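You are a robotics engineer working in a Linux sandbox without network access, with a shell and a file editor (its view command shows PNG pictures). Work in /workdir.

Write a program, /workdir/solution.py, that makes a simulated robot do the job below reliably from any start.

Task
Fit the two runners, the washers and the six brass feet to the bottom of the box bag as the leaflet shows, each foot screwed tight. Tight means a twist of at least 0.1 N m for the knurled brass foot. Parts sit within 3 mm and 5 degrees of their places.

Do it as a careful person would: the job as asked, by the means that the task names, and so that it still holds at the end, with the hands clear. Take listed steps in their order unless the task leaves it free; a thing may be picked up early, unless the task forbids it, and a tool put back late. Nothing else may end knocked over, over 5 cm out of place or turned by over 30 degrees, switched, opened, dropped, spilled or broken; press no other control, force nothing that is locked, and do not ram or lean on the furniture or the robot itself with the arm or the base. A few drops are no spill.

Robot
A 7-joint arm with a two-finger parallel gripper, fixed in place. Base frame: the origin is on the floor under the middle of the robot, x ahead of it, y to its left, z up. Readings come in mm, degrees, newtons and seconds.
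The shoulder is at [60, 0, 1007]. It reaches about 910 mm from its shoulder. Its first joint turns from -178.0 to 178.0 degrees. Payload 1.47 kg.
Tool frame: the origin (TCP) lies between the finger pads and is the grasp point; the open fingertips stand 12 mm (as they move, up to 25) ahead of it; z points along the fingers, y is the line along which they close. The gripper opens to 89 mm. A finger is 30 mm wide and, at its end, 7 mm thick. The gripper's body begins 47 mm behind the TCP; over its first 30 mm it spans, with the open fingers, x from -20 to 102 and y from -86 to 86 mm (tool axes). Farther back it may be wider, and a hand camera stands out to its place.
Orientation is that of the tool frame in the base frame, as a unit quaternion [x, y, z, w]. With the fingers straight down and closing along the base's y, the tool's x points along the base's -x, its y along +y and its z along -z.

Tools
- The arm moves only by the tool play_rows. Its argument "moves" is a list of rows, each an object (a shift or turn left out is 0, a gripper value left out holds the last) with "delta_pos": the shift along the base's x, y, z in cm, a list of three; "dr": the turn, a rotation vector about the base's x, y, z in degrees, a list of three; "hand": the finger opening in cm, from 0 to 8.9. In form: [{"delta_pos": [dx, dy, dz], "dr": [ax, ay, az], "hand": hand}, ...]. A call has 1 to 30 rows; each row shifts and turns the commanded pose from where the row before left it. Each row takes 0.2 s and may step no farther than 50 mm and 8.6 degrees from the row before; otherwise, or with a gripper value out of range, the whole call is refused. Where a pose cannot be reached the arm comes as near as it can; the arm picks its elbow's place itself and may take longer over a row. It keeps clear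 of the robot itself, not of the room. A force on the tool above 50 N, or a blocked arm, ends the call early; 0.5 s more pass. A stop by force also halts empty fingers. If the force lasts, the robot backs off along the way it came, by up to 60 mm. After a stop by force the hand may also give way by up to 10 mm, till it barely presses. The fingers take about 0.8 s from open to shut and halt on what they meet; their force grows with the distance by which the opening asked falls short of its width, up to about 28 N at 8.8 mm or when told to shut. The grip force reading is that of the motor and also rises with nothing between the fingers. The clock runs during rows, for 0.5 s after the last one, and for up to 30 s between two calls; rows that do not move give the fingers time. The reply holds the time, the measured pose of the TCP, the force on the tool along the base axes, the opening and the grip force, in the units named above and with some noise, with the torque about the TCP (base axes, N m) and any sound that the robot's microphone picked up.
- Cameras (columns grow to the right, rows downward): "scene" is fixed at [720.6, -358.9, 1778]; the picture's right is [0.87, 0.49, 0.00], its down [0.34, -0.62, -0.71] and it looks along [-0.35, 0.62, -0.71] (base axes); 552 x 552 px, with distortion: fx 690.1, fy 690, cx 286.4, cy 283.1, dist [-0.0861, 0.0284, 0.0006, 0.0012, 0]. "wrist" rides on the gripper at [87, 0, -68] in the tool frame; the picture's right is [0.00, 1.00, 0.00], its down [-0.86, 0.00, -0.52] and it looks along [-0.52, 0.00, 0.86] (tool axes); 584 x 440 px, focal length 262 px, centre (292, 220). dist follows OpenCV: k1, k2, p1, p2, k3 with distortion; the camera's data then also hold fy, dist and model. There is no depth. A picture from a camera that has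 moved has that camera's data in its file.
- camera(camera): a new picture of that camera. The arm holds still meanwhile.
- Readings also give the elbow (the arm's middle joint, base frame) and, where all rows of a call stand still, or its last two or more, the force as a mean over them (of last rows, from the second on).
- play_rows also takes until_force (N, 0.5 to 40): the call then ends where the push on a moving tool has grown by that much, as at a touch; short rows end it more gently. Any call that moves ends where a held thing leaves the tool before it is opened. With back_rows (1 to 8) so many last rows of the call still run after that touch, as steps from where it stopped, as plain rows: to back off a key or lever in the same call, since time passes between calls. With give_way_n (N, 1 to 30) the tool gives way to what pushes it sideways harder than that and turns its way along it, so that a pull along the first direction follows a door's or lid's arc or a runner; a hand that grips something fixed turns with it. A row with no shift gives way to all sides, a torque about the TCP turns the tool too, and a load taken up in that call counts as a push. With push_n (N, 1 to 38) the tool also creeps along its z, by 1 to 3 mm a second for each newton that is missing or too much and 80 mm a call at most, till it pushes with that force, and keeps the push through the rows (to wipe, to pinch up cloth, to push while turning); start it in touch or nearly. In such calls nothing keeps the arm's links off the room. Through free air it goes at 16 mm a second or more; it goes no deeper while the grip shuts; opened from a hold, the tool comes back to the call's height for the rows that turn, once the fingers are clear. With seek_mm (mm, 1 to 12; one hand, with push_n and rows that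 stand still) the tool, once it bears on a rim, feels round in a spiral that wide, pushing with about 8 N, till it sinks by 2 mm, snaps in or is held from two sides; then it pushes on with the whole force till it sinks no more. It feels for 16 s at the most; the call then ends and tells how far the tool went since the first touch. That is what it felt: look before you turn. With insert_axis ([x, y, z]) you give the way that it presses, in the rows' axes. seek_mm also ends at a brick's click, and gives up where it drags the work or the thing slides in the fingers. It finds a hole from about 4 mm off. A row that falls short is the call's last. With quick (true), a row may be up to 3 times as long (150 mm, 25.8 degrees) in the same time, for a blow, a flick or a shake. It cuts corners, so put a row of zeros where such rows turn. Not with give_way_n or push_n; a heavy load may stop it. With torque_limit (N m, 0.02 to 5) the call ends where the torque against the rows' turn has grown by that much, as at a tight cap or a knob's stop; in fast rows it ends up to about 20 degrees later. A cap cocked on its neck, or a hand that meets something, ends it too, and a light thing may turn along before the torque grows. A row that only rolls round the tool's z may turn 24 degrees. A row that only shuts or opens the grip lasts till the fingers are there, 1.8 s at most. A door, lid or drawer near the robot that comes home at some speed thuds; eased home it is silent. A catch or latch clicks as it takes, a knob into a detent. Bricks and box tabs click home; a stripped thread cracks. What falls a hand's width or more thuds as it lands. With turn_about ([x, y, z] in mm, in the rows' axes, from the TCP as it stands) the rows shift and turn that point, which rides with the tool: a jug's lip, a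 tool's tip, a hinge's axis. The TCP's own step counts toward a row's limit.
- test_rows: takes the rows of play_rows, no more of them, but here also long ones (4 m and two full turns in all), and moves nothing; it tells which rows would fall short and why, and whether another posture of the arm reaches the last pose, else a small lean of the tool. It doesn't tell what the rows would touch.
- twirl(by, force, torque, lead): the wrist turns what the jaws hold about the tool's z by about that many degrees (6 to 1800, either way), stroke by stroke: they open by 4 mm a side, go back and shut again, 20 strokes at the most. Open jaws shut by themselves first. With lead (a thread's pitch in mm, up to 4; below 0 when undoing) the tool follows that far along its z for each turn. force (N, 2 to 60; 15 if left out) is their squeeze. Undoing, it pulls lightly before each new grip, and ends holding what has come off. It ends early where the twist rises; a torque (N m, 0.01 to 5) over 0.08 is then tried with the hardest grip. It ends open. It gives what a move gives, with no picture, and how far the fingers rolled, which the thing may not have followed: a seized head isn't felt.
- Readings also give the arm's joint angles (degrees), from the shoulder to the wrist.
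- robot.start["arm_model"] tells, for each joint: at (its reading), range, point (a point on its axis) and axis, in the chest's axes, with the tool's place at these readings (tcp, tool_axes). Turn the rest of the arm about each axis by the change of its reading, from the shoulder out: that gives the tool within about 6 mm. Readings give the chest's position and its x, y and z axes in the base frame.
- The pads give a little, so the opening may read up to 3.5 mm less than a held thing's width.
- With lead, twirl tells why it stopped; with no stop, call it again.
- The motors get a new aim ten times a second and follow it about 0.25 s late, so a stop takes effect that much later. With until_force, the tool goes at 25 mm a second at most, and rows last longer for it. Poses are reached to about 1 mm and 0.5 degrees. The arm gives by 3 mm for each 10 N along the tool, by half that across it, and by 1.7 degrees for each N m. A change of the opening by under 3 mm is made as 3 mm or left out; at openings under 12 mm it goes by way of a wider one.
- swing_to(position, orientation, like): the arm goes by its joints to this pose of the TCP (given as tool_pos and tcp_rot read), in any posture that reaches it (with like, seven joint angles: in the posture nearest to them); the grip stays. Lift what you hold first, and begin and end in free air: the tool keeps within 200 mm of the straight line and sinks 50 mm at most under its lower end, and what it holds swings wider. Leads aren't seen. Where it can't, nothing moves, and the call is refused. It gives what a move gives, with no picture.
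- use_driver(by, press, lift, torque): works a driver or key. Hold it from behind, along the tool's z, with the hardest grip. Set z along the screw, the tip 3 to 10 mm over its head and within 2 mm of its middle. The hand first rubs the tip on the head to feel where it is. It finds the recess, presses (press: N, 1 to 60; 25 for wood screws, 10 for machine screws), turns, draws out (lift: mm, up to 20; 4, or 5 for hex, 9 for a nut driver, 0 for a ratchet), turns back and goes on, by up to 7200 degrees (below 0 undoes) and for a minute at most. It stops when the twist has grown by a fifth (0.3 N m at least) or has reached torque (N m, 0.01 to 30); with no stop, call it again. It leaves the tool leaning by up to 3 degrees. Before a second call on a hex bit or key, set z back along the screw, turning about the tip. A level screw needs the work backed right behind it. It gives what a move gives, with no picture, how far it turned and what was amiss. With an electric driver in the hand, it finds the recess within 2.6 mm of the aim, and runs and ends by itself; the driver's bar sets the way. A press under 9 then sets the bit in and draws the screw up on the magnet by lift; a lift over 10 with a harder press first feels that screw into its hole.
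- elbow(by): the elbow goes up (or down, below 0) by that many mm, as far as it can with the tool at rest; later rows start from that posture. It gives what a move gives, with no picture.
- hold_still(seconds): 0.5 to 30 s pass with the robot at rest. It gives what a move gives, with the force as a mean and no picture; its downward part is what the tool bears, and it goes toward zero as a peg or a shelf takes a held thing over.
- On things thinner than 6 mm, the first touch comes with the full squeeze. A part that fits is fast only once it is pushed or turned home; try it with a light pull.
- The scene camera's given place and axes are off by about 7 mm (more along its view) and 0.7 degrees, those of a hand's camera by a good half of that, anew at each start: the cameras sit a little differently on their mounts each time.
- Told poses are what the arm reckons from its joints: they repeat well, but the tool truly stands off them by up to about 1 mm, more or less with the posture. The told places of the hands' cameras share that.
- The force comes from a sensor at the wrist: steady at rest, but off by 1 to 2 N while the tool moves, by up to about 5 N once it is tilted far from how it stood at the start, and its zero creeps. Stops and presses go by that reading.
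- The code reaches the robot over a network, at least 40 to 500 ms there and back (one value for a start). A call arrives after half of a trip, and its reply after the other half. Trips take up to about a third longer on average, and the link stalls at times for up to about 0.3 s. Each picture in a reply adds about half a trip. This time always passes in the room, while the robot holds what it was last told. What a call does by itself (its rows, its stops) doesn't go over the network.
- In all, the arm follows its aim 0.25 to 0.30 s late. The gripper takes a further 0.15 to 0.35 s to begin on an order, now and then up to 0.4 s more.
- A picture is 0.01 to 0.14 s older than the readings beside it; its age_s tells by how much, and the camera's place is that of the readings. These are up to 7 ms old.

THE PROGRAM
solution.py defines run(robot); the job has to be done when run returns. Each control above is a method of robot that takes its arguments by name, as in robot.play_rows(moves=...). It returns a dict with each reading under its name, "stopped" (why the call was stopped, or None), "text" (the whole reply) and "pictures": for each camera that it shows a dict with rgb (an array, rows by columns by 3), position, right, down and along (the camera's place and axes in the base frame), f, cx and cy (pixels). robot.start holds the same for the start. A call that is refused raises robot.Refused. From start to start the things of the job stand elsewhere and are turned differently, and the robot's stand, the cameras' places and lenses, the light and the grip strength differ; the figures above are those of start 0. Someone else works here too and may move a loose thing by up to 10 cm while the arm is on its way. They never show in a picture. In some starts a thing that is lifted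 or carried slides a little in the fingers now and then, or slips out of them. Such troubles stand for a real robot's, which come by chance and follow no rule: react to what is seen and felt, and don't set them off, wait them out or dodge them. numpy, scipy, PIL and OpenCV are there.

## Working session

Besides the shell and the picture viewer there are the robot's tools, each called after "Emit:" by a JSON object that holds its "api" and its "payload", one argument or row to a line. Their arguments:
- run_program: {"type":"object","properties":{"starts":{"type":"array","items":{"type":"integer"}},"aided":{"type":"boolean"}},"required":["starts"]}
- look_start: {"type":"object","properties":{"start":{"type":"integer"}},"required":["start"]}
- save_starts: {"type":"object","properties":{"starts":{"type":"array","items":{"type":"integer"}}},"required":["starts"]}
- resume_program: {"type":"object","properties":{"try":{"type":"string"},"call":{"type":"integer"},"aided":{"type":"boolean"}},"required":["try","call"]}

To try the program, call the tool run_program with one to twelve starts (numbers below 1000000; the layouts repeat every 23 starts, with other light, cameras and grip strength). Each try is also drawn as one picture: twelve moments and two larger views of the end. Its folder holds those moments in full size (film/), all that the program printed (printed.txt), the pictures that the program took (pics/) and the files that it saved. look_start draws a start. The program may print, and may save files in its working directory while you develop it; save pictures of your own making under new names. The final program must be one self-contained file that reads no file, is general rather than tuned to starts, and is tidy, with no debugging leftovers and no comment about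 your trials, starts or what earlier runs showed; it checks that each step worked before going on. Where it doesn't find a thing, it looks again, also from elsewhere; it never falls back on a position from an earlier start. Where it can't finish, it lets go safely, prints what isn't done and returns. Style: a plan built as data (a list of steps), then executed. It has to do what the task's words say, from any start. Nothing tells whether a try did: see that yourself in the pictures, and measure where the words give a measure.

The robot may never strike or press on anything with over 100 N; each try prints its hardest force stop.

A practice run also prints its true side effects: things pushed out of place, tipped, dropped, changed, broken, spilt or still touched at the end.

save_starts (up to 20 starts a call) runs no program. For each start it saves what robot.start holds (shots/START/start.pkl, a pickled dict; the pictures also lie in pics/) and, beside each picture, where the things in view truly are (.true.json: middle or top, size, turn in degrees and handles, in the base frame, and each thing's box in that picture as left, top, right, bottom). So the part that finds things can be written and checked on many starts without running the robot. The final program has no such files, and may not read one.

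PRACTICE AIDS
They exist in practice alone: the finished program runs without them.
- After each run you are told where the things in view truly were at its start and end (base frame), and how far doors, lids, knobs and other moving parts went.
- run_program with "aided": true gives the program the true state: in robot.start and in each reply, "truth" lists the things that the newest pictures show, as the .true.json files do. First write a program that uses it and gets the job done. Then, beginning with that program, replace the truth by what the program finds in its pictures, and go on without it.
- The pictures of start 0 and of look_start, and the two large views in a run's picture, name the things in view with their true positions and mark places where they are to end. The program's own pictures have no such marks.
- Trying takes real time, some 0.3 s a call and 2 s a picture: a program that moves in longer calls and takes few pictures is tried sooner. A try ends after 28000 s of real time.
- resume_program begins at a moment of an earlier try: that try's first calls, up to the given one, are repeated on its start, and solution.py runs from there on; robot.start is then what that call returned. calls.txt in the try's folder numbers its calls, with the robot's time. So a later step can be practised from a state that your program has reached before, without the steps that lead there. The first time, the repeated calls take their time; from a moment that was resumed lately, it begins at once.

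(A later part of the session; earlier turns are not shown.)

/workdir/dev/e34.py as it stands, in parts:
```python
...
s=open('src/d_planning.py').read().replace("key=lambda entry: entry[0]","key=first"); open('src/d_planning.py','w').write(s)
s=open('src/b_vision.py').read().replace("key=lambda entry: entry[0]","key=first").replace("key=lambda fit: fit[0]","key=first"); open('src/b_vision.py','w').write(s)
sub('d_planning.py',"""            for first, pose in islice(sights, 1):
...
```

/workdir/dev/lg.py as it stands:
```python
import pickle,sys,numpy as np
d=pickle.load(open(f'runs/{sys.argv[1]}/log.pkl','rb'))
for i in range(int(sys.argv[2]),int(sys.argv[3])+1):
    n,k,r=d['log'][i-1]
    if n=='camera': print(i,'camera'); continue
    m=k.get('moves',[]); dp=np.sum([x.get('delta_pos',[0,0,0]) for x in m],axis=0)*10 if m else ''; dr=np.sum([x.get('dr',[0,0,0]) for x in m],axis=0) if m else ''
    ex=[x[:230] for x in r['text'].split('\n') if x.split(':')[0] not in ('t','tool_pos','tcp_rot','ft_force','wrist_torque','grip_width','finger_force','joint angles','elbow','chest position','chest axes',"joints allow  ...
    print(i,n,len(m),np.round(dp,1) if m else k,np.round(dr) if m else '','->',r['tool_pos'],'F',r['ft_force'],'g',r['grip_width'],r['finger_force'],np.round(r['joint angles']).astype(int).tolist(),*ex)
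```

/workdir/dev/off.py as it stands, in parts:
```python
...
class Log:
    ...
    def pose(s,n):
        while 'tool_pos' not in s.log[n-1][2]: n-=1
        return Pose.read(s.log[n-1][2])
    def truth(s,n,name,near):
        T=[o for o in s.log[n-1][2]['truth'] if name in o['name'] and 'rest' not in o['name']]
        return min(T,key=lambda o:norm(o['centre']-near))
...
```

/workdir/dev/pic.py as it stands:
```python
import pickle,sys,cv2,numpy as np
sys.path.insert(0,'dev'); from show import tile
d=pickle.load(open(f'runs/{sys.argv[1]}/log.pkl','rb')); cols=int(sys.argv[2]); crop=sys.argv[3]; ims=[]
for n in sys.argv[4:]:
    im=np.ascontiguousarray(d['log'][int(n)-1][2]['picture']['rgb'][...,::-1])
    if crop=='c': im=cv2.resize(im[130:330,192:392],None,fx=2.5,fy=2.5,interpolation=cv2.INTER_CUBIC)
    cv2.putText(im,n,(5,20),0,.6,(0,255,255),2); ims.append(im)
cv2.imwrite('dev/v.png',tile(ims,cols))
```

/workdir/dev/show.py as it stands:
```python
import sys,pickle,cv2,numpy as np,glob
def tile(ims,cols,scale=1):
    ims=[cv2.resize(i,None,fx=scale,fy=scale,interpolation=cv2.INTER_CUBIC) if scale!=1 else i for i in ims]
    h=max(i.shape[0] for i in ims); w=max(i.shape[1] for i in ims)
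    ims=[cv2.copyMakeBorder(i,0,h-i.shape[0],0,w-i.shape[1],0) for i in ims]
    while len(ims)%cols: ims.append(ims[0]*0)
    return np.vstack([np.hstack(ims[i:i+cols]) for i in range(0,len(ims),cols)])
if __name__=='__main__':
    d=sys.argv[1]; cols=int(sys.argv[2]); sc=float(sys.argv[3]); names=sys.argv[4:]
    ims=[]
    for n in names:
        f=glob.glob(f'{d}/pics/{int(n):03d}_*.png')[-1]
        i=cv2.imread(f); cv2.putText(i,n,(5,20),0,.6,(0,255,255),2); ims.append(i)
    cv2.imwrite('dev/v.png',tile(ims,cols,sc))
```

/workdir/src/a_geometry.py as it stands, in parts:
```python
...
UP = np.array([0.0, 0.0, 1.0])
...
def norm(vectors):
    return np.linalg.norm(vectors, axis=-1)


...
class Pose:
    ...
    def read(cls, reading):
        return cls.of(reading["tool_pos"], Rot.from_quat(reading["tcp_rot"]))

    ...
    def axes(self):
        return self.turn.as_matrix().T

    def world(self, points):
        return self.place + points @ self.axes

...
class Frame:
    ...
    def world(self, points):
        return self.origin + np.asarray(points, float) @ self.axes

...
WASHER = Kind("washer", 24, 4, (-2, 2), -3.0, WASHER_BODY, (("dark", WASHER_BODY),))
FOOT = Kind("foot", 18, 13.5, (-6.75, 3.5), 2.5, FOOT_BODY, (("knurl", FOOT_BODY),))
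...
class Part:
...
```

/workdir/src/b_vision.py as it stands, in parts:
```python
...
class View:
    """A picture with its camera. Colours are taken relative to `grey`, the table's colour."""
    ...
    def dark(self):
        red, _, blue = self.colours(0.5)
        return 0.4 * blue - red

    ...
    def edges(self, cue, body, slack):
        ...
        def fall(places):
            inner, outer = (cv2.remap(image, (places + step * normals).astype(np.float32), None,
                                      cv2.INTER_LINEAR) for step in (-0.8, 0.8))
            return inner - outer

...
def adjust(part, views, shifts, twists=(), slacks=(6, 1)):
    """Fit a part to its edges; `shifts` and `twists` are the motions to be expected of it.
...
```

```bash
cd /workdir && sed -n '/# .* screw on the far left/,$p' runs/022_start13/trace.txt | cut -c1-200 | grep -v "hold_still\|swing_to" | head -120
```

```text
# 324 screw on the far left foot
    335 locate foot [423.  162.9 747.3] shift [-0.2 -0.3 -1.1] tilt 0 true-est [0.2 0.4 0.7] tilt 0
    grasp [-189.8 -259.4  746.3] yaw -15 p 0 r 0 o 30 room 12 slack 172 [ 0.   0.  20.7] lean -0
    341 last_look foot shift [-0.1  0.1  0. ] tilt 0.0 err 0.28 true-est [0.3 0.3 0.7] tilt 0
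  342 play_rows t692 [423.1 162.8 766.5] F [0.1 0.4 0.5] g 29.6 J [-96. 124.  32.  31. -30.] None []
    350 line_up foot shift [-0.3 -0.5 -0.6] tilt 0.6 err 0.60 true-est [0.8 0.4 0.7] tilt 0
    350 bag_shift stud shift [-0.3 -0.1  0. ] tilt 0.0 err 0.52 
  352 play_rows t712 [339.9 567.3 906.4] F [0.3 0.3 0.4] g 17.9 J [-86. 135.  31.  73. -13.] stopped in row 11: the force on the tool changed by as much  []
  353 twirl t730 [338.5 567.5 906. ] F [0.1 0.2 0.3] g 28. J [-74. 105.  58.  85.  96.] None ['fingers rolled: 300.0']
    355 confirm foot shift [-0.6  0.1  0. ] tilt 0.0 err 0.46 true-est [0.2 0.5 0.5] tilt 0
# 356 screw on the far middle foot
    364 locate foot [215.4 538.8 746.6] shift [-0.4 -0.3 -0.5] tilt 0 true-est [-0.   0.4  0.9] tilt 0
    grasp [-70.6 153.3 746.1] yaw 98 p -2 r -10 o 51 room 7 slack 209 [-0.4  0.  23.5] lean -2
    368 last_look foot shift [-0.2  0.5  0. ] tilt 0.0 err 0.52 true-est [ 0.2 -0.   0.9] tilt 0
  369 play_rows t795 [207.4 532.  770.3] F [0.3 0.  0.3] g 50.9 J [ 72.   4. -16.  27. -55.] None []
    rest [  0.  -42.5 869.5] yaw 0 p -2 o 30 room 7 tilt 0
  374 play_rows t809 [405.7 452.3 895.9] F [0.2 0.  0.9] g 18.4 J [60. -9.  5. 61.  5.] stopped in row 14: the force on the tool changed by as much  []
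    381 locate foot [404.3 451.1 870.6] shift [-1.2 -0.  -1.2] tilt 0 true-est [ 0.8 -0.1  0.6] tilt 0
    grasp [  0.5 -41.6 869.4] yaw 0 p 0 r 0 o 30 room 8 slack 141 [ 0.   0.  20.7] lean -0
    384 last_look foot shift [0.4 0.1 0. ] tilt 0.0 err 0.44 true-est [ 0.4 -0.2  0.6] tilt 0
  385 play_rows t826 [403.7 450.8 890.3] F [0.4 0.1 0.3] g 30.4 J [ 62. -11.   5.  57.   4.] None []
    390 line_up foot shift [-0.5 -1.1 -0.4] tilt 0.1 err 0.89 true-est [0.6 1.  0.8] tilt 0
    390 bag_shift stud shift [-0.4  0.7  0. ] tilt 0.0 err 0.41 
  392 play_rows t836 [400.1 507.  906.7] F [ 1.3 -2.2 -2.7] g 18.4 J [61. -6.  3. 64. -6.] stopped in row 10: the force on the tool changed by as much  []
  393 twirl t857 [399.5 511.3 907.9] F [0.2 0.1 0.3] g 0. J [56.  0. -1. 64. -3.] the grip shut on nothing ['fingers rolled: 180.0']
    395 confirm foot shift [0. 0. 0.] tilt 0.0 err inf true-est [-59.6  61.7   0.5] tilt 0
  !! 395 the foot does not sit in its place
    401 locate foot [399.6 506.3 881.5] None
    map 417 [0, 0, 3] edge 328. top 862.8 [ 0.9 -1.9  1.4  0.4 -0.2 -0.2]
    425 locate foot [291.9 673.6 746. ] shift [0.1 0.1 0.7] tilt 0 true-est [0.1 0.3 0.3] tilt 0
    grasp [ 79.4 194.4 746.7] yaw 75 p 0 r 0 o 30 room 8 slack 12 [ 0.   0.  20.7] lean 0
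    431 last_look foot shift [ 0.2 -0.   0. ] tilt 0.0 err 0.29 true-est [-0.1  0.3  0.3] tilt 0
  432 play_rows t928 [291.8 673.5 767.6] F [0.3 0.3 0.3] g 29.6 J [-98. 151.  29.  71. -58.] None []
    440 line_up foot shift [-0.7 -0.3 -0.3] tilt 0.5 err 0.69 true-est [1.2 0.1 0.8] tilt 1
    440 bag_shift stud shift [0.5 1.2 0. ] tilt 0.0 err 0.70 
  442 play_rows t948 [400.6 507.6 905.9] F [0.2 0.3 0.5] g 17.9 J [ 18.  55. -36.  72.  16.] stopped in row 12: the force on the tool changed by as much  []
  443 twirl t966 [400.1 507.8 905.5] F [0.3 0.3 0.3] g 28.5 J [ 44.  16. -10.  64. 122.] None ['fingers rolled: 300.0']
    445 confirm foot shift [0.6 0.3 0. ] tilt 0.0 err 0.48 true-est [-0.2  1.4  0.5] tilt 0
# 446 screw on the far right foot
    454 locate foot [ 91.7 528.3 746.3] shift [-0.1  0.  -0.1] tilt 0 true-est [ 0.4 -0.4  0.8] tilt 0
    grasp [-165.1  233.5  746.2] yaw 15 p 0 r 0 o 30 room 12 slack 195 [ 0.   0.  20.7] lean -0
    461 last_look foot shift [-0.1 -0.   0. ] tilt 0.0 err 0.25 true-est [ 0.5 -0.3  0.8] tilt 0
  462 play_rows t1005 [ 91.7 528.6 767.9] F [0.5 0.2 0.2] g 28.5 J [ 52.  37. -31.  42.  48.] None []
    467 line_up foot shift [-0.4 -0.1 -0.8] tilt 1.1 err 0.79 true-est [ 0.4 -0.2  1.5] tilt 0
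    467 bag_shift stud shift [0.4 0.9 0. ] tilt 0.0 err 0.70 
  469 play_rows t1019 [460.  447.1 906.2] F [ 0.2 -0.4  0.7] g 18.4 J [ 22.  34. -19.  65.  15.] stopped in row 12: the force on the tool changed by as much  []
  470 twirl t1038 [460.1 446.8 905.5] F [0.4 0.3 0.4] g 28.5 J [ 41.   9.  -4.  62. 126.] None ['fingers rolled: 300.0']
    472 confirm foot shift [ 0.  -0.1  0. ] tilt 0.0 err 0.49 true-est [0.3 0.9 0.5] tilt 0
# 473 screw on the near left foot
    478 locate foot [540.8 230.  751. ] shift [ 0.5 -1.1 -2.4] tilt 90 true-est [0.7 0.1 0.5] tilt 87
    grasp [ -59.2 -296.3  748.5] yaw -92 p -6 r 4 o 50 room 8 slack 191 [-6.4  0.  20.9] lean 83
    482 last_look foot shift [-0.   0.1  0. ] tilt 90.0 err 0.41 true-est [0.8 0.1 0.5] tilt 87
  483 play_rows t1083 [551.8 225.1 767.8] F [0.3 0.4 0.4] g 50.4 J [15.  8.  6. 36. 64.] None []
    rest [ -0.   42.5 872.9] yaw 90 p 56 o 24 room 3 tilt 27
  487 play_rows t1098 [359.3 493.5 898.8] F [0.2 0.4 0.2] g 18.4 J [  20.   25.   50.   64. -122.] None []
  488 play_rows t1102 [353.4 500.7 890.6] F [0.5 0.2 0. ] g 18.4 J [  21.   25.   50.   63. -122.] None []
    495 locate foot [342.8 511.1 871. ] shift [ 2.  -2.3 -1.8] tilt 0 true-est [0.3 0.1 0.7] tilt 0
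    grasp [  0.   40.6 869.3] yaw 0 p 0 r 0 o 30 room 8 slack 125 [ 0.   0.  20.7] lean -0
    498 last_look foot shift [ 0. -0.  0.] tilt 0.0 err 0.60 true-est [0.3 0.2 0.7] tilt 0
  499 play_rows t1122 [344.5 509.7 889.8] F [0.1 0.4 0.2] g 29.6 J [ 40.  25. -13.  60.  24.] None []
    504 line_up foot shift [-0.4  0.1 -0.6] tilt 0.1 err 0.45 true-est [ 0.6 -0.   1. ] tilt 1
    504 bag_shift stud shift [-0.3  1.1  0. ] tilt 0.0 err 0.42 
  506 play_rows t1133 [287.7 515.9 906.3] F [0.  0.3 0.3] g 17.9 J [ 41.  29. -13.  61.  14.] stopped in row 12: the force on the tool changed by as much  []
  507 twirl t1152 [287.8 515.4 905.7] F [0.2 0.3 0.3] g 28. J [ 57.  11.  -4.  59. 128.] None ['fingers rolled: 300.0']
    509 confirm foot shift [0.6 0.3 0. ] tilt 0.0 err 0.59 true-est [0.2 0.6 0.5] tilt 0
# 510 screw on the near middle foot
    map 526 [0, 0, 1] edge 328. top 862.8 [ 0.9 -1.9  1.4  0.4 -0.2 -0.2]
    537 locate foot [221.7 650.5 749.8] None
  !! 537 the foot is not where it was seen
    map 556 [0, 0, 0] edge 328. top 862.8 [ 0.9 -1.9  1.4  0.4 -0.2 -0.2]
  !! 556 no loose foot is seen
    map 575 [0, 0, 0] edge 328. top 862.8 [ 0.9 -1.9  1.4  0.4 -0.2 -0.2]
  !! 575 no loose foot is seen
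    map 594 [0, 0, 0] edge 328. top 862.8 [ 0.9 -1.9  1.4  0.4 -0.2 -0.2]
  !! 594 no loose foot is seen
    map 613 [0, 0, 0] edge 328. top 862.8 [ 0.9 -1.9  1.4  0.4 -0.2 -0.2]
  !! 613 no loose foot is seen
    map 632 [0, 0, 0] edge 328. top 862.8 [ 0.9 -1.9  1.4  0.4 -0.2 -0.2]
  !! 632 no loose foot is seen
# 632 withdraw the hand
```

```bash
cd /workdir && python3 dev/lg.py 022_start13 386 396 | cut -c1-700; python3 - <<'EOF'
exec(open('dev/off.py').read())
L=Log('022_start13')
for n in (390,391,392,393,395,440,441,442,443,445):
    r=L.log[n-1][2]
    T=[o for o in r.get('truth',[]) if 'foot' in o['name'] and norm(np.array(o['centre'])-[400,507,885])<60]
    print(n,r.get('tool_pos'),T)
print(L.frame.world([37,0,0]))
print(L.log[391][2]['text']); print(L.log[392][2]['text'])
EOF
python3 dev/pic.py 022_start13 3 c 390 395 440
```

```text
386 play_rows 3 [0 0 0] [0 0 0] -> [403.8, 450.8, 890.3] F [0.2, 0.0, 0.6] g 18.4 28.6 [62, 23, -11, 100, 5, 57, 4] mean force: [0.24, 0.08, 0.4]
387 play_rows 5 [ 0.   0.  49.9] [0. 0. 0.] -> [403.4, 451.0, 940.2] F [0.2, 0.2, -0.2] g 18.4 27.7 [62, 20, -11, 96, 4, 64, 5] mean force: [0.14, 0.1, 0.1]
388 play_rows 6 [-4.  55.1  2.5] [ 0.  0. 15.] -> [400.0, 506.3, 942.7] F [0.4, 0.1, -0.1] g 18.4 27.5 [61, 29, -7, 83, 3, 69, -6] mean force: [0.21, 0.51, 0.11]
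389 play_rows 4 [  0.   0. -11.] [0. 0. 0.] -> [399.8, 506.0, 931.5] F [0.3, 0.2, 0.1] g 18.4 27.7 [61, 29, -7, 84, 3, 67, -6] mean force: [0.21, 0.25, -0.15]
390 camera
391 play_rows 5 [ -0.2   2.1 -15.6] [0. 0. 0.] -> [399.7, 508.2, 915.7] F [0.2, 0.3, 0.1] g 18.4 27.9 [61, 30, -6, 85, 3, 65, -6] mean force: [0.27, 0.31, -0.12]
392 play_rows 19 [  0.   0. -15.] [0. 0. 0.] -> [400.1, 507.0, 906.7] F [1.3, -2.2, -2.7] g 18.4 27.8 [61, 30, -6, 85, 3, 64, -6] stopped in row 10: the force on the tool changed by as much as was asked; the commanded pose now lies on the row's line, as far along as the tool got
393 twirl 0 {'by': 300, 'lead': 0.8, 'torque': 0.15}  -> [399.5, 511.3, 907.9] F [0.2, 0.1, 0.3] g 0.0 22.5 [56, 31, 0, 85, -1, 64, -3] mean force: [0.14, 0.2, 0.36] heard: thud fingers rolled: 180.0 strokes: 2 stopped: the grip shut on nothing
394 play_rows 4 [ 0.  0. 25.] [0. 0. 0.] -> [399.7, 511.1, 933.3] F [0.3, 0.2, 0.1] g 0.0 22.9 [56, 30, 1, 82, -1, 68, -3] mean force: [0.2, -0.1, 0.54]
395 camera
396 play_rows 3 [0 0 0] [0 0 0] -> [399.7, 511.1, 933.2] F [0.1, 0.1, 0.2] g 30.1 0.0 [56, 30, 1, 82, -1, 68, -3] mean force: [0.21, 0.17, 0.25]
390 None [{'name': 'knurled brass foot', 'centre': [400.0, 506.0, 911.0], 'size': [18.0, 18.0, 14.0], 'yaw': -31.0, 'tilt': 0, 'foot_top_z': [904.0, 918.0]}]
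391 [399.7, 508.2, 915.7] [{'name': 'knurled brass foot', 'centre': [400.0, 508.0, 895.0], 'size': [18.0, 18.0, 14.0], 'yaw': -31.0, 'tilt': 0, 'foot_top_z': [888.0, 902.0]}]
392 [400.1, 507.0, 906.7] [{'name': 'knurled brass foot', 'centre': [400.0, 507.0, 886.0], 'size': [18.0, 18.0, 14.0], 'yaw': -25.0, 'tilt': 0, 'foot_top_z': [880.0, 893.0]}]
393 [399.5, 511.3, 907.9] []
395 None []
440 None [{'name': 'knurled brass foot', 'centre': [400.0, 506.0, 911.0], 'size': [18.0, 18.0, 14.0], 'yaw': -104.0, 'tilt': 1, 'foot_top_z': [904.0, 918.0]}]
441 [400.7, 508.0, 915.1] [{'name': 'knurled brass foot', 'centre': [401.0, 508.0, 896.0], 'size': [18.0, 18.0, 14.0], 'yaw': -104.0, 'tilt': 1, 'foot_top_z': [889.0, 903.0]}]
442 [400.6, 507.6, 905.9] [{'name': 'knurled brass foot', 'centre': [400.0, 507.0, 886.0], 'size': [18.0, 18.0, 14.0], 'yaw': -110.0, 'tilt': 0, 'foot_top_z': [880.0, 893.0]}]
443 [400.1, 507.8, 905.5] [{'name': 'knurled brass foot', 'centre': [400.0, 508.0, 886.0], 'size': [18.0, 18.0, 14.0], 'yaw': -51.0, 'tilt': 0, 'foot_top_z': [879.0, 893.0]}]
445 None [{'name': 'knurled brass foot', 'centre': [400.0, 508.0, 886.0], 'size': [18.0, 18.0, 14.0], 'yaw': -51.0, 'tilt': 0, 'foot_top_z': [879.0, 893.0]}]
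[399.6 506.3   0. ]
t: 836.4
tool_pos: [400.1, 507.0, 906.7]
tcp_rot: [0.867, 0.498, -0.002, 0.003]
ft_force: [1.3, -2.2, -2.7]
wrist_torque: [-0.05, 0.01, 0.02]
grip_width: 18.4
finger_force: 27.8
joint angles: [61.2, 30.5, -6.4, 85.4, 3.3, 64.5, -5.5]
elbow: [159.0, 167.0, 1232.9]
joints allow a turn about the tool's z of: [200.0, -180.0]
chest position: [0.1, -0.0, 1007.2]
chest axes: [[1.0, 0.0, -0.0001], [0.0, 1.0, 0.0], [0.0001, 0.0, 1.0]]
stopped in row 10: the force on the tool changed by as much as was asked; the commanded pose now lies on the row's line, as far along as the tool got
t: 856.9
tool_pos: [399.5, 511.3, 907.9]
tcp_rot: [0.866, 0.499, 0.002, 0.002]
ft_force: [0.2, 0.1, 0.3]
mean force: [0.14, 0.2, 0.36]
wrist_torque: [0.02, 0.0, 0.01]
grip_width: 0.0
finger_force: 22.5
joint angles: [56.1, 30.7, 0.5, 84.8, -0.7, 64.3, -3.0]
elbow: [168.1, 162.1, 1231.9]
chest position: [-0.0, -0.0, 1007.2]
chest axes: [[1.0, 0.0, 0.0], [0.0, 1.0, 0.0], [0.0, 0.0, 1.0]]
heard: thud
fingers rolled: 180.0
strokes: 2
stopped: the grip shut on nothing
```

View /workdir/dev/v.png

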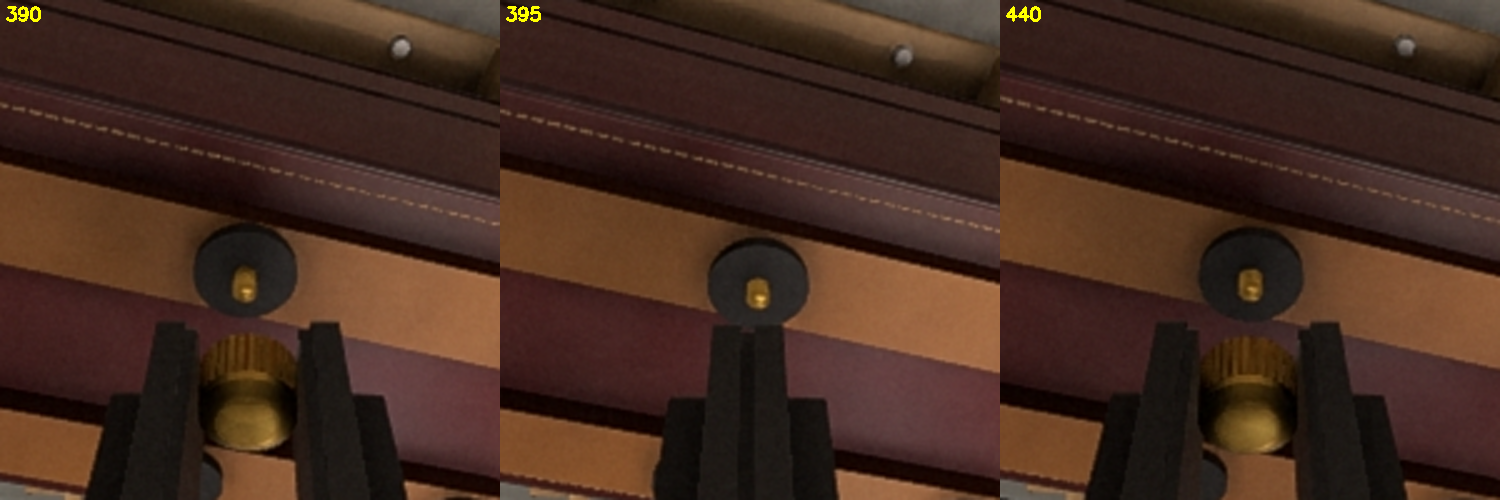

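```bash
cd /workdir && cat > dev/probe_head.py <<'EOF'
import numpy as np
from scipy.spatial.transform import Rotation as Rot
def show(tag, r):
    T=[(o['centre'],o['yaw'],o['tilt']) for o in r.get('truth',[]) if 'foot' in o['name'] and np.linalg.norm(np.array(o['centre'])-r['tool_pos'])<50]
    ex=[x[:150] for x in r['text'].split('\n') if x.split(':')[0] not in ('t','tool_pos','tcp_rot','ft_force','wrist_torque','grip_width','finger_force','joint angles','elbow','chest position','chest axes',"joints allow a turn about the tool's z of")]
    print(tag, r['t'], r['tool_pos'], 'F', r['ft_force'], 'T', r['wrist_torque'], 'g', r['grip_width'], 'J7', r['joint angles'][6], 'z', np.round(Rot.from_quat(r['tcp_rot']).apply([0,0,57.3])[:2],1), T, ex)
    return r
EOF
cat dev/probe_head.py > solution.py; cat >> solution.py <<'EOF'
def run(robot):
    show('start', robot.start)
    show('twirl', robot.twirl(by=300, lead=0.8, torque=0.15))
EOF
```

```text
(no output)
```

Emit:
{"api": "resume_program", "payload": {
  "try": "022_start13",
  "call": 392,
  "aided": true
}}

```text
start 13: the program ran to its end; ended at 857 s after 1 calls; force stops 0; side effects: feet foot2 is still touched; picture: runs/024_start13/film.png
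truly, at the start (base frame, mm): tan leather runner middle [234.0, 332.0, 759.0], turned -36.0 degrees; tan leather runner middle [267.0, 377.0, 759.0], turned -36.0 degrees; black washer middle [162.0, 544.0, 758.0], turned -45.0 degrees; black washer middle [204.0, 586.0, 758.0], turned -45.0 degrees; black washer middle [247.0, 629.0, 758.0], turned -45.0 degrees; black washer middle [458.0, 296.0, 758.0], turned -69.0 degrees; black washer middle [514.0, 317.0, 758.0], turned -69.0 degrees; black washer middle [570.0, 339.0, 758.0], turned -69.0 degrees; knurled brass foot middle [292.0, 674.0, 747.0], turned -44.0 degrees; knurled brass foot middle [92.0, 528.0, 747.0], turned -97.0 degrees; knurled brass foot middle [215.0, 539.0, 747.0], turned 50.0 degrees; knurled brass foot middle [542.0, 229.0, 749.0], turned 30.0 degrees; knurled brass foot middle [590.0, 441.0, 747.0], turned 22.0 degrees; knurled brass foot middle [423.0, 163.0, 747.0], turned -120.0 degrees; runner rest middle [251.0, 355.0, 747.0], turned -36.0 degrees; fittings board middle [185.0, 605.0, 751.0], turned -45.0 degrees
truly, at the end (base frame, mm): tan leather runner middle [348.0, 456.0, 867.0], turned 135.0 degrees; tan leather runner middle [401.0, 507.0, 867.0], turned -45.0 degrees; black washer middle [340.0, 567.0, 873.0], turned -54.0 degrees; black washer middle [288.0, 516.0, 873.0], turned -56.0 degrees; black washer middle [408.0, 395.0, 873.0], turned -70.0 degrees; black washer middle [460.0, 447.0, 873.0], turned -67.0 degrees; black washer middle [401.0, 507.0, 874.0], turned -42.0 degrees; black washer middle [349.0, 455.0, 873.0], turned -41.0 degrees; knurled brass foot middle [292.0, 674.0, 747.0], turned -44.0 degrees; knurled brass foot middle [92.0, 528.0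, 747.0], turned -97.0 degrees; knurled brass foot middle [402.0, 521.0, 881.0], turned 178.0 degrees; knurled brass foot middle [542.0, 229.0, 749.0], turned 30.0 degrees; knurled brass foot middle [590.0, 441.0, 747.0], turned 22.0 degrees; knurled brass foot middle [340.0, 567.0, 886.0], turned -26.0 degrees; upturned box bag middle [372.0, 479.0, 816.0], turned -45.0 degrees; leaflet middle [484.0, 680.0, 873.0], turned -41.0 degrees
start 836.4 [400.0, 506.7, 906.6] F [1.3, -2.2, -2.7] T [-0.05, 0.01, 0.02] g 18.4 J7 -5.5 z [ 0.1 -0.4] [([400.0, 507.0, 886.0], -25.0, 0)] ["stopped in row 10: the force on the tool changed by as much as was asked; the commanded pose now lies on the row's line, as far along as the tool got"]
twirl 856.8 [398.0, 512.2, 912.7] F [0.3, 0.0, 1.2] T [0.04, 0.02, 0.01] g 0.0 J7 -2.7 z [0.5 0.1] [([402.0, 521.0, 881.0], 178.0, 12)] ['mean force: [0.06, 0.24, 2.36]', 'fingers rolled: 180.0', 'strokes: 2', 'stopped: the grip shut on nothing']
```

```bash
cd /workdir && cat dev/probe_head.py > solution.py; cat >> solution.py <<'EOF'
def run(robot):
    show('start', robot.start)
    show('still', robot.hold_still(seconds=1))
    show('up1', robot.play_rows(moves=[{"delta_pos":[0,0,0.05]},{},{},{}]))
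    show('down1', robot.play_rows(moves=[{"delta_pos":[0,0,-0.05]},{},{},{}]))
    for k in range(6):
        show('turn', robot.play_rows(moves=[{"dr":[0,0,-12]},{"dr":[0,0,-12]},{},{},{}]))
    show('up1', robot.play_rows(moves=[{"delta_pos":[0,0,0.1]},{},{},{}]))
    show('down1', robot.play_rows(moves=[{"delta_pos":[0,0,-0.1]},{},{},{}]))
    show('open', robot.play_rows(moves=[{"hand":2.8},{},{},{}]))
    show('still', robot.hold_still(seconds=1))
    show('twirl', robot.twirl(by=300, lead=0.8, torque=0.15))
EOF
```

```text
(no output)
```

Emit:
{"api": "resume_program", "payload": {
  "try": "022_start13",
  "call": 392,
  "aided": true
}}

```text
start 13: the program ran to its end; ended at 882 s after 14 calls; force stops 0; side effects: none; picture: runs/025_start13/film.png
truly, at the start (base frame, mm): tan leather runner middle [234.0, 332.0, 759.0], turned -36.0 degrees; tan leather runner middle [267.0, 377.0, 759.0], turned -36.0 degrees; black washer middle [162.0, 544.0, 758.0], turned -45.0 degrees; black washer middle [204.0, 586.0, 758.0], turned -45.0 degrees; black washer middle [247.0, 629.0, 758.0], turned -45.0 degrees; black washer middle [458.0, 296.0, 758.0], turned -69.0 degrees; black washer middle [514.0, 317.0, 758.0], turned -69.0 degrees; black washer middle [570.0, 339.0, 758.0], turned -69.0 degrees; knurled brass foot middle [292.0, 674.0, 747.0], turned -44.0 degrees; knurled brass foot middle [92.0, 528.0, 747.0], turned -97.0 degrees; knurled brass foot middle [215.0, 539.0, 747.0], turned 50.0 degrees; knurled brass foot middle [542.0, 229.0, 749.0], turned 30.0 degrees; knurled brass foot middle [590.0, 441.0, 747.0], turned 22.0 degrees; knurled brass foot middle [423.0, 163.0, 747.0], turned -120.0 degrees; runner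 rest middle [251.0, 355.0, 747.0], turned -36.0 degrees; fittings board middle [185.0, 605.0, 751.0], turned -45.0 degrees
truly, at the end (base frame, mm): tan leather runner middle [347.0, 455.0, 867.0], turned 135.0 degrees; tan leather runner middle [399.0, 507.0, 867.0], turned -45.0 degrees; black washer middle [339.0, 567.0, 873.0], turned -52.0 degrees; black washer middle [408.0, 394.0, 873.0], turned -68.0 degrees; black washer middle [459.0, 447.0, 873.0], turned -66.0 degrees; black washer middle [399.0, 507.0, 873.0], turned -40.0 degrees; black washer middle [347.0, 454.0, 873.0], turned -43.0 degrees; knurled brass foot middle [292.0, 674.0, 747.0], turned -44.0 degrees; knurled brass foot middle [92.0, 528.0, 747.0], turned -97.0 degrees; knurled brass foot middle [399.0, 507.0, 886.0], turned -99.0 degrees; knurled brass foot middle [542.0, 229.0, 749.0], turned 30.0 degrees; knurled brass foot middle [590.0, 441.0, 747.0], turned 22.0 degrees; knurled brass foot middle [339.0, 567.0, 886.0], turned -26.0 degrees; upturned box bag middle [371.0, 479.0, 816.0], turned -45.0 degrees; leaflet middle [484.0, 680.0, 873.0], turned -41.0 degrees; runner rest middle [251.0, 355.0, 747.0], turned -36.0 degrees
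l got"]
still 838.0 [400.2, 507.7, 908.7] F [2.1, -1.7, -0.2] T [-0.02, -0.02, 0.01] g 17.9 J7 -5.5 z [ 0.2 -0.3] [([400.0, 507.0, 888.0], -20.0, 0)] ['mean force: [0.84, -0.73, -0.27]']
up1 839.4 [400.2, 507.7, 908.7] F [2.1, -1.9, -0.1] T [0.0, -0.03, 0.01] g 17.9 J7 -5.5 z [ 0.2 -0.3] [([400.0, 507.0, 888.0], -20.0, 0)] ['mean force: [1.96, -1.8, -0.13]']
down1 840.7 [400.2, 507.7, 908.8] F [1.9, -1.7, -0.2] T [-0.04, -0.05, 0.02] g 17.9 J7 -5.5 z [ 0.2 -0.3] [([400.0, 507.0, 888.0], -20.0, 0)] ['mean force: [1.95, -1.79, -0.11]']
turn 842.3 [400.3, 507.9, 908.8] F [1.4, -2.6, -0.1] T [-0.04, -0.03, 0.01] g 17.9 J7 17.1 z [ 0.3 -0.4] [([400.0, 507.0, 888.0], -44.0, 1)] ['mean force: [1.53, -2.65, -0.24]']
turn 843.9 [400.3, 507.8, 908.7] F [2.0, -2.1, 0.0] T [-0.07, -0.02, 0.02] g 17.9 J7 40.2 z [ 0.3 -0.7] [([400.0, 507.0, 888.0], -68.0, 1)] ['mean force: [1.99, -2.07, 0.02]']
turn 845.5 [399.8, 508.0, 909.0] F [1.4, -0.7, -0.1] T [0.0, 0.01, 0.01] g 17.9 J7 62.7 z [-0.  -0.3] [([400.0, 508.0, 888.0], -92.0, 1)] ['mean force: [1.56, -0.89, 0.03]']
turn 847.1 [400.1, 508.1, 908.2] F [0.5, -2.6, 0.1] T [-0.04, -0.01, 0.01] g 17.9 J7 85.5 z [-0.2 -0.5] [([400.0, 508.0, 888.0], -116.0, 1)] ['mean force: [0.47, -2.2, 0.06]']
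turn 848.6 [400.2, 507.6, 908.7] F [1.0, -1.5, -0.1] T [-0.04, -0.01, 0.02] g 17.9 J7 107.3 z [-0.  -0.3] [([401.0, 507.0, 888.0], -125.0, 6)] ['mean force: [0.52, -0.86, 0.0]']
turn 850.2 [400.0, 507.9, 908.5] F [0.9, -2.4, -0.1] T [-0.06, -0.02, 0.01] g 17.9 J7 129.9 z [ 0.1 -0.1] [([400.0, 507.0, 888.0], -149.0, 6)] ['mean force: [0.9, -2.19, -0.08]']
up1 851.6 [399.5, 508.7, 910.1] F [-0.1, 0.2, 0.1] T [0.0, -0.03, 0.0] g 17.9 J7 129.8 z [0.1 0.1] [([400.0, 508.0, 890.0], -149.0, 6)] ['mean force: [0.4, -0.66, -0.22]']
down1 853.0 [399.5, 508.8, 908.8] F [0.2, 0.2, 0.2] T [0.02, 0.01, 0.01] g 17.9 J7 129.8 z [0.1 0.1] [([400.0, 508.0, 889.0], -149.0, 6)] ['mean force: [0.1, 0.2, 0.04]']
open 854.8 [399.5, 508.9, 908.8] F [0.1, 0.2, 0.3] T [0.0, -0.01, 0.01] g 28.0 J7 129.8 z [0.1 0.1] [([400.0, 507.0, 886.0], -160.0, 0)] ['mean force: [0.19, 0.19, 0.16]']
still 856.3 [399.5, 508.9, 908.8] F [0.1, 0.4, 0.1] T [-0.03, -0.02, 0.01] g 28.0 J7 129.8 z [0.1 0.1] [([400.0, 507.0, 886.0], -160.0, 0)] ['mean force: [0.15, 0.31, 0.24]']
twirl 882.3 [399.1, 506.8, 908.9] F [0.2, 0.2, 0.4] T [0.0, 0.02, 0.01] g 28.0 J7 78.7 z [0.4 0.2] [([399.0, 507.0, 886.0], -99.0, 0)] ['mean force: [0.19, 0.19, 0.37]', 'fingers rolled: 300.0', 'strokes: 3']
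```

```bash
cd /workdir && cat dev/probe_head.py > solution.py; cat >> solution.py <<'EOF'
def run(robot):
    show('start', robot.start)
    show('still', robot.hold_still(seconds=1))
    show('settle', robot.play_rows(moves=[{}]*10, push_n=3, give_way_n=1))
    show('still', robot.hold_still(seconds=1))
    show('turn', robot.play_rows(moves=[{"dr":[0,0,-20]}]*7+[{}]*3, push_n=2))
    show('still', robot.hold_still(seconds=1))
    show('up', robot.play_rows(moves=[{"delta_pos":[0,0,0.05]}]*4+[{},{},{}]))
    show('down', robot.play_rows(moves=[{"delta_pos":[0,0,-0.05]}]*4+[{},{},{}]))
    show('twirl', robot.twirl(by=300, lead=0.8, torque=0.15))
EOF
```

```text
(no output)
```

Emit:
{"api": "resume_program", "payload": {
  "try": "022_start13",
  "call": 392,
  "aided": true
}}

```text
start 13: the program ran to its end; ended at 876 s after 8 calls; force stops 0; side effects: none; picture: runs/026_start13/film.png
truly, at the start (base frame, mm): tan leather runner middle [234.0, 332.0, 759.0], turned -36.0 degrees; tan leather runner middle [267.0, 377.0, 759.0], turned -36.0 degrees; black washer middle [162.0, 544.0, 758.0], turned -45.0 degrees; black washer middle [204.0, 586.0, 758.0], turned -45.0 degrees; black washer middle [247.0, 629.0, 758.0], turned -45.0 degrees; black washer middle [458.0, 296.0, 758.0], turned -69.0 degrees; black washer middle [514.0, 317.0, 758.0], turned -69.0 degrees; black washer middle [570.0, 339.0, 758.0], turned -69.0 degrees; knurled brass foot middle [292.0, 674.0, 747.0], turned -44.0 degrees; knurled brass foot middle [92.0, 528.0, 747.0], turned -97.0 degrees; knurled brass foot middle [215.0, 539.0, 747.0], turned 50.0 degrees; knurled brass foot middle [542.0, 229.0, 749.0], turned 30.0 degrees; knurled brass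 foot middle [590.0, 441.0, 747.0], turned 22.0 degrees; knurled brass foot middle [423.0, 163.0, 747.0], turned -120.0 degrees; runner rest middle [251.0, 355.0, 747.0], turned -36.0 degrees; fittings board middle [185.0, 605.0, 751.0], turned -45.0 degrees
truly, at the end (base frame, mm): tan leather runner middle [349.0, 455.0, 867.0], turned 135.0 degrees; tan leather runner middle [401.0, 507.0, 867.0], turned -45.0 degrees; black washer middle [289.0, 514.0, 873.0], turned -56.0 degrees; black washer middle [408.0, 394.0, 873.0], turned -71.0 degrees; black washer middle [460.0, 446.0, 873.0], turned -67.0 degrees; black washer middle [400.0, 507.0, 873.0], turned -42.0 degrees; black washer middle [349.0, 454.0, 873.0], turned -43.0 degrees; knurled brass foot middle [292.0, 674.0, 747.0], turned -44.0 degrees; knurled brass foot middle [92.0, 528.0, 747.0], turned -97.0 degrees; knurled brass foot middle [401.0, 507.0, 885.0], turned -100.0 degrees; knurled brass foot middle [542.0, 229.0, 749.0], turned 30.0 degrees; knurled brass foot middle [590.0, 441.0, 747.0], turned 22.0 degrees; upturned box bag middle [373.0, 479.0, 816.0], turned -45.0 degrees; leaflet middle [484.0, 680.0, 873.0], turned -41.0 degrees; runner rest middle [251.0, 355.0, 747.0], turned -36.0 degrees; fittings board middle [185.0, 605.0, 751.0], turned -45.0 degrees
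start 836.4 [400.0, 506.7, 906.6] F [1.3, -2.2, -2.7] T [-0.05, 0.01, 0.02] g 18.4 J7 -5.5 z [ 0.1 -0.4] [([400.0, 507.0, 886.0], -25.0, 0)] ["stopped in row 10: the force on the tool changed by as much as was asked; the commanded pose now lies on the row's line, as far along as the tool got"]
still 838.0 [400.2, 507.7, 908.7] F [2.1, -1.7, -0.2] T [-0.02, -0.02, 0.01] g 17.9 J7 -5.5 z [ 0.2 -0.3] [([400.0, 507.0, 888.0], -20.0, 0)] ['mean force: [0.84, -0.73, -0.27]']
settle 840.6 [400.1, 507.3, 906.8] F [1.2, 0.1, 3.0] T [0.02, -0.02, 0.03] g 17.9 J7 -5.6 z [ 0.2 -0. ] [([400.0, 507.0, 886.0], -20.0, 0)] ['mean force: [0.98, -0.71, 2.34]']
still 842.1 [400.1, 507.2, 906.8] F [1.2, 0.0, 2.9] T [0.03, -0.01, 0.02] g 17.9 J7 -5.6 z [ 0.2 -0. ] [([400.0, 507.0, 886.0], -20.0, 0)] ['mean force: [1.11, 0.13, 2.9]']
turn 844.7 [400.4, 506.7, 906.6] F [0.2, -0.1, 2.5] T [-0.01, 0.02, 0.0] g 17.9 J7 126.7 z [-0.1 -0.1] [([400.0, 507.0, 886.0], -160.0, 0)] ['mean force: [0.18, -0.14, 1.61]']
still 846.2 [400.4, 506.7, 906.6] F [0.1, 0.0, 2.8] T [-0.01, 0.01, -0.01] g 17.9 J7 126.7 z [-0.1 -0.1] [([400.0, 507.0, 886.0], -160.0, 0)] ['mean force: [0.11, 0.02, 2.78]']
up 848.2 [400.3, 506.7, 906.6] F [0.6, 0.6, -2.0] T [0.03, 0.0, -0.01] g 17.9 J7 126.7 z [-0.1 -0.1] [([400.0, 507.0, 886.0], -160.0, 0)] ['mean force: [0.72, 0.85, -1.57]']
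down 850.2 [400.4, 506.7, 906.6] F [-0.3, -0.2, 2.5] T [-0.02, 0.0, 0.0] g 17.9 J7 126.7 z [-0.1 -0.1] [([400.0, 507.0, 886.0], -160.0, 0)] ['mean force: [-0.41, -0.55, 1.95]']
twirl 875.9 [400.2, 506.7, 906.3] F [0.4, 0.3, 0.1] T [0.0, 0.02, 0.01] g 28.0 J7 74.8 z [-0.2  0.2] [([401.0, 507.0, 885.0], -100.0, 0)] ['mean force: [0.26, 0.22, 0.26]', 'fingers rolled: 300.0', 'strokes: 3']
```

```bash
cd /workdir && cat > dev/t42.py <<'EOF'
exec(open('dev/off.py').read())
import re
rows=[]
for d in sorted(glob.glob('runs/02[2]_start*')+glob.glob('runs/019_start*')):
    try: L=Log(d[5:])
    except Exception as e: continue
    for l in L.trace:
        m=re.match(r'\s+(\d+) line_up (\w+) shift \[(.*?)\] tilt (\S+) err (\S+) true-est \[(.*?)\] tilt (\d+)',l)
        if not m: continue
        n=int(m[1]); sh=np.array(m[3].split(),float); te=np.array(m[6].split(),float); pose=L.pose(n)
        rows.append((m[2],d[5:],n,pose.axes@(sh+te),pose.axes@te,float(m[4]),int(m[7]),float(m[5])))
pickle.dump(rows,open('dev/lineups.pkl','wb'))
for k in ('runner','washer','foot'):
    R=[r for r in rows if r[0]==k]; a=np.array([r[3] for r in R]); b=np.array([r[4] for r in R])
    print(k,len(R),'prior err mean',a.mean(0),'sd',a.std(0),'| fit err mean',b.mean(0),'sd',b.std(0))
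    for r in R:
        if norm(r[3]-np.median(a,0))>1.4 or r[6]>2 or r[5]>4: print('    ',*r[1:])
EOF
python3 dev/t42.py
```

```text
runner 33 prior err mean [-0.2 -0.1 -0. ] sd [0.4 0.3 0.7] | fit err mean [-0.2 -0.1  0.1] sd [0.5 0.5 0.6]
     019_start11 65 [-0.5 -0.5  0.2] [-0.6 -1.2  0.1] 0.1 7 0.95
     019_start11 71 [-0.4  0.1  0.2] [-0.6 -0.4  0.3] 0.2 6 0.79
     022_start1 65 [-1.5 -0.2  0.5] [-1.8 -0.6  0.7] 0.6 0 0.49
     022_start17 106 [-0.4  0.1  1.7] [-0.4 -0.1 -0. ] 0.0 0 0.32
     022_start7 45 [-0.1  0.  -1.6] [ 0.1  0.1 -1.3] 0.1 0 0.55
     022_start7 65 [ 0.2  0.6 -1.7] [ 0.1  0.7 -1.5] 0.1 0 0.61
washer 82 prior err mean [-0.1  0.2 -0.1] sd [0.7 0.4 0.4] | fit err mean [ 0.4  0.2 -0.4] sd [0.6 0.4 0.4]
     022_start0 253 [-1.1 -0.3  0.3] [ 0.3 -0.1 -0.2] 8.9 0 0.84
     022_start1 86 [-1.1  1.1 -0.7] [-0.7  1.1 -0.9] 0.4 0 0.63
     022_start13 222 [ 0.6 -0.1 -0.5] [ 1.2  0.4 -0.5] 7.2 0 1.11
     022_start17 147 [-0.5  0.4  0.4] [ 0.3 -0.1  0.6] 7.4 1 0.9
     022_start17 195 [ 1.3  0.1 -0.6] [ 1.5 -0.1 -0.6] 0.1 1 0.56
     022_start17 203 [ 1.5  0.5 -0.9] [ 1.5  0.3 -1.1] 0.3 1 0.56
     022_start17 207 [ 1.4  0.5 -1.2] [ 1.5  0.3 -1.2] 0.3 1 0.56
     022_start9 124 [-1.5  1.  -0.1] [-0.6  0.6 -0.1] 0.2 0 0.74
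foot 61 prior err mean [-0.2  0.2  0. ] sd [0.6 0.4 0.8] | fit err mean [ 0.2  0.2 -0.6] sd [0.6 0.5 0.6]
     019_start13 264 [ 0.1 -0.1  0.4] [ 0.4  0.4 -0.3] 4.9 0 0.76
     022_start0 390 [-0.2  0.1  0.3] [ 0.1 -0.1 -0.5] 4.9 0 0.48
     022_start1 334 [-1.6  0.8  0.1] [-1.   0.8 -0.2] 0.1 0 0.5
     022_start14 252 [-0.6 -0.6  0.1] [ 0.4 -0.5 -0.2] 4.4 0 0.57
     022_start14 301 [-0.4 -0.5  1.2] [ 0.2 -0.5  0.6] 1.4 1 0.57
     022_start14 322 [-1.2 -0.5  1.7] [-0.6 -0.4  1.2] 3.6 1 0.52
     022_start14 363 [-1.8 -0.5  0. ] [-0.1 -0.8 -0.2] 0.4 0 0.63
     022_start14 400 [-0.1 -0.6  3.6] [-0.2 -0.6  0.2] 0.1 0 0.48
     022_start20 240 [ 0.1  0.1 -0.6] [ 0.6  0.3 -1.1] 5.9 0 0.38
     022_start3 395 [-2.1  0.3  0.8] [-1.4  0.1  0.4] 1.1 1 0.55
     022_start3 416 [-0.4  0.   1.5] [-0.3 -0.3  0.8] 0.0 0 0.6
```

```bash
cd /workdir && cat > dev/t43.py <<'EOF'
exec(open('dev/off.py').read())
import re,inspect
src=open('src/b_vision.py').read()
cases=[]
for d in sorted(glob.glob('runs/02[2]_start*')+glob.glob('runs/019_start*')):
    try: L=Log(d[5:])
    except Exception as e: continue
    for l in L.trace:
        m=re.match(r'\s+(\d+) line_up (\w+) shift \[(.*?)\] tilt (\S+) err (\S+) true-est \[(.*?)\] tilt (\d+)',l)
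        if not m or m[2]=='runner': continue
        n=int(m[1]); sh=np.array(m[3].split(),float); te=np.array(m[6].split(),float); pose=L.pose(n)
        true=np.array(L.truth(n,m[2],pose.world(UP*20))['centre'])
        cases.append((m[2],d[5:],n,L.log[n-1][2]['picture'],L.mount,L.grey,pose,true-te-sh,true))
for label,a,b,tw in [('base','','',3),('tw1','','',1),('step1.3','(-0.8, 0.8)','(-1.3, 1.3)',1),('step1.8','(-0.8, 0.8)','(-1.8, 1.8)',1),('x1.6','return 0.4 * blue - red','return 1.6*(0.4 * blue - red)',1),('sqrt','return 0.4 * blue - red','return 2*(0.5 * np.sqrt(blue) - np.sqrt(red))',1)]:
    exec(src.replace(a,b) if a else src)
    for kn,K in (('washer',WASHER),('foot',FOOT)):
        E=[];P=[];T=[]
        for k,name,n,pic,mo,gr,pose,prior,true in cases:
            if k!=kn: continue
            x,y,z=pose.axes
            f,e,_=adjust(Part(K,prior),[View(pic,mo,gr)],[2*x,.5*y,z],[tw*y],slacks=(8,1))
            E.append(e); P.append(pose.axes@(true-f.place)); T.append(f.tilt)
        E=np.array(E);P=np.array(P)
        print(label,kn,'fails',(E>1.2).sum(),'err pct',np.round(np.percentile(np.minimum(E,9),[50,90,97])*100),'pos',(P.mean(0)*10).round(),(P.std(0)*10).round(),'tilt',np.percentile(T,[90,100]))
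EOF
python3 dev/t43.py
```

```text
base washer fails 5 err pct [ 62.  96. 900.] pos [ 4.  2. -4.] [6. 4. 4.] tilt [2.3 8.9]
base foot fails 0 err pct [56. 77. 86.] pos [ 1.  2. -5.] [6. 5. 6.] tilt [3.2 6.6]
tw1 washer fails 5 err pct [ 63.  96. 900.] pos [ 4.  2. -4.] [6. 4. 4.] tilt [0.4 5.9]
tw1 foot fails 0 err pct [57. 77. 87.] pos [ 2.  2. -6.] [6. 5. 6.] tilt [0.2 0.3]
step1.3 washer fails 0 err pct [58. 79. 90.] pos [ 5.  2. -5.] [6. 4. 4.] tilt [0.7 6.3]
step1.3 foot fails 0 err pct [57. 72. 84.] pos [ 2.  2. -7.] [6. 5. 6.] tilt [0.2 0.3]
step1.8 washer fails 0 err pct [59. 83. 98.] pos [ 5.  2. -5.] [6. 4. 5.] tilt [0.9 6.1]
step1.8 foot fails 0 err pct [61. 72. 78.] pos [ 1.  2. -7.] [6. 5. 6.] tilt [0.2 0.3]
x1.6 washer fails 0 err pct [52. 76. 89.] pos [ 6.  2. -6.] [6. 4. 4.] tilt [1. 6.]
x1.6 foot fails 0 err pct [57. 77. 87.] pos [ 2.  2. -6.] [6. 5. 6.] tilt [0.2 0.3]
sqrt washer fails 0 err pct [48. 73. 94.] pos [ 7.  3. -6.] [6. 4. 5.] tilt [2.8 5.6]
sqrt foot fails 0 err pct [57. 77. 87.] pos [ 2.  2. -6.] [6. 5. 6.] tilt [0.2 0.3]
```

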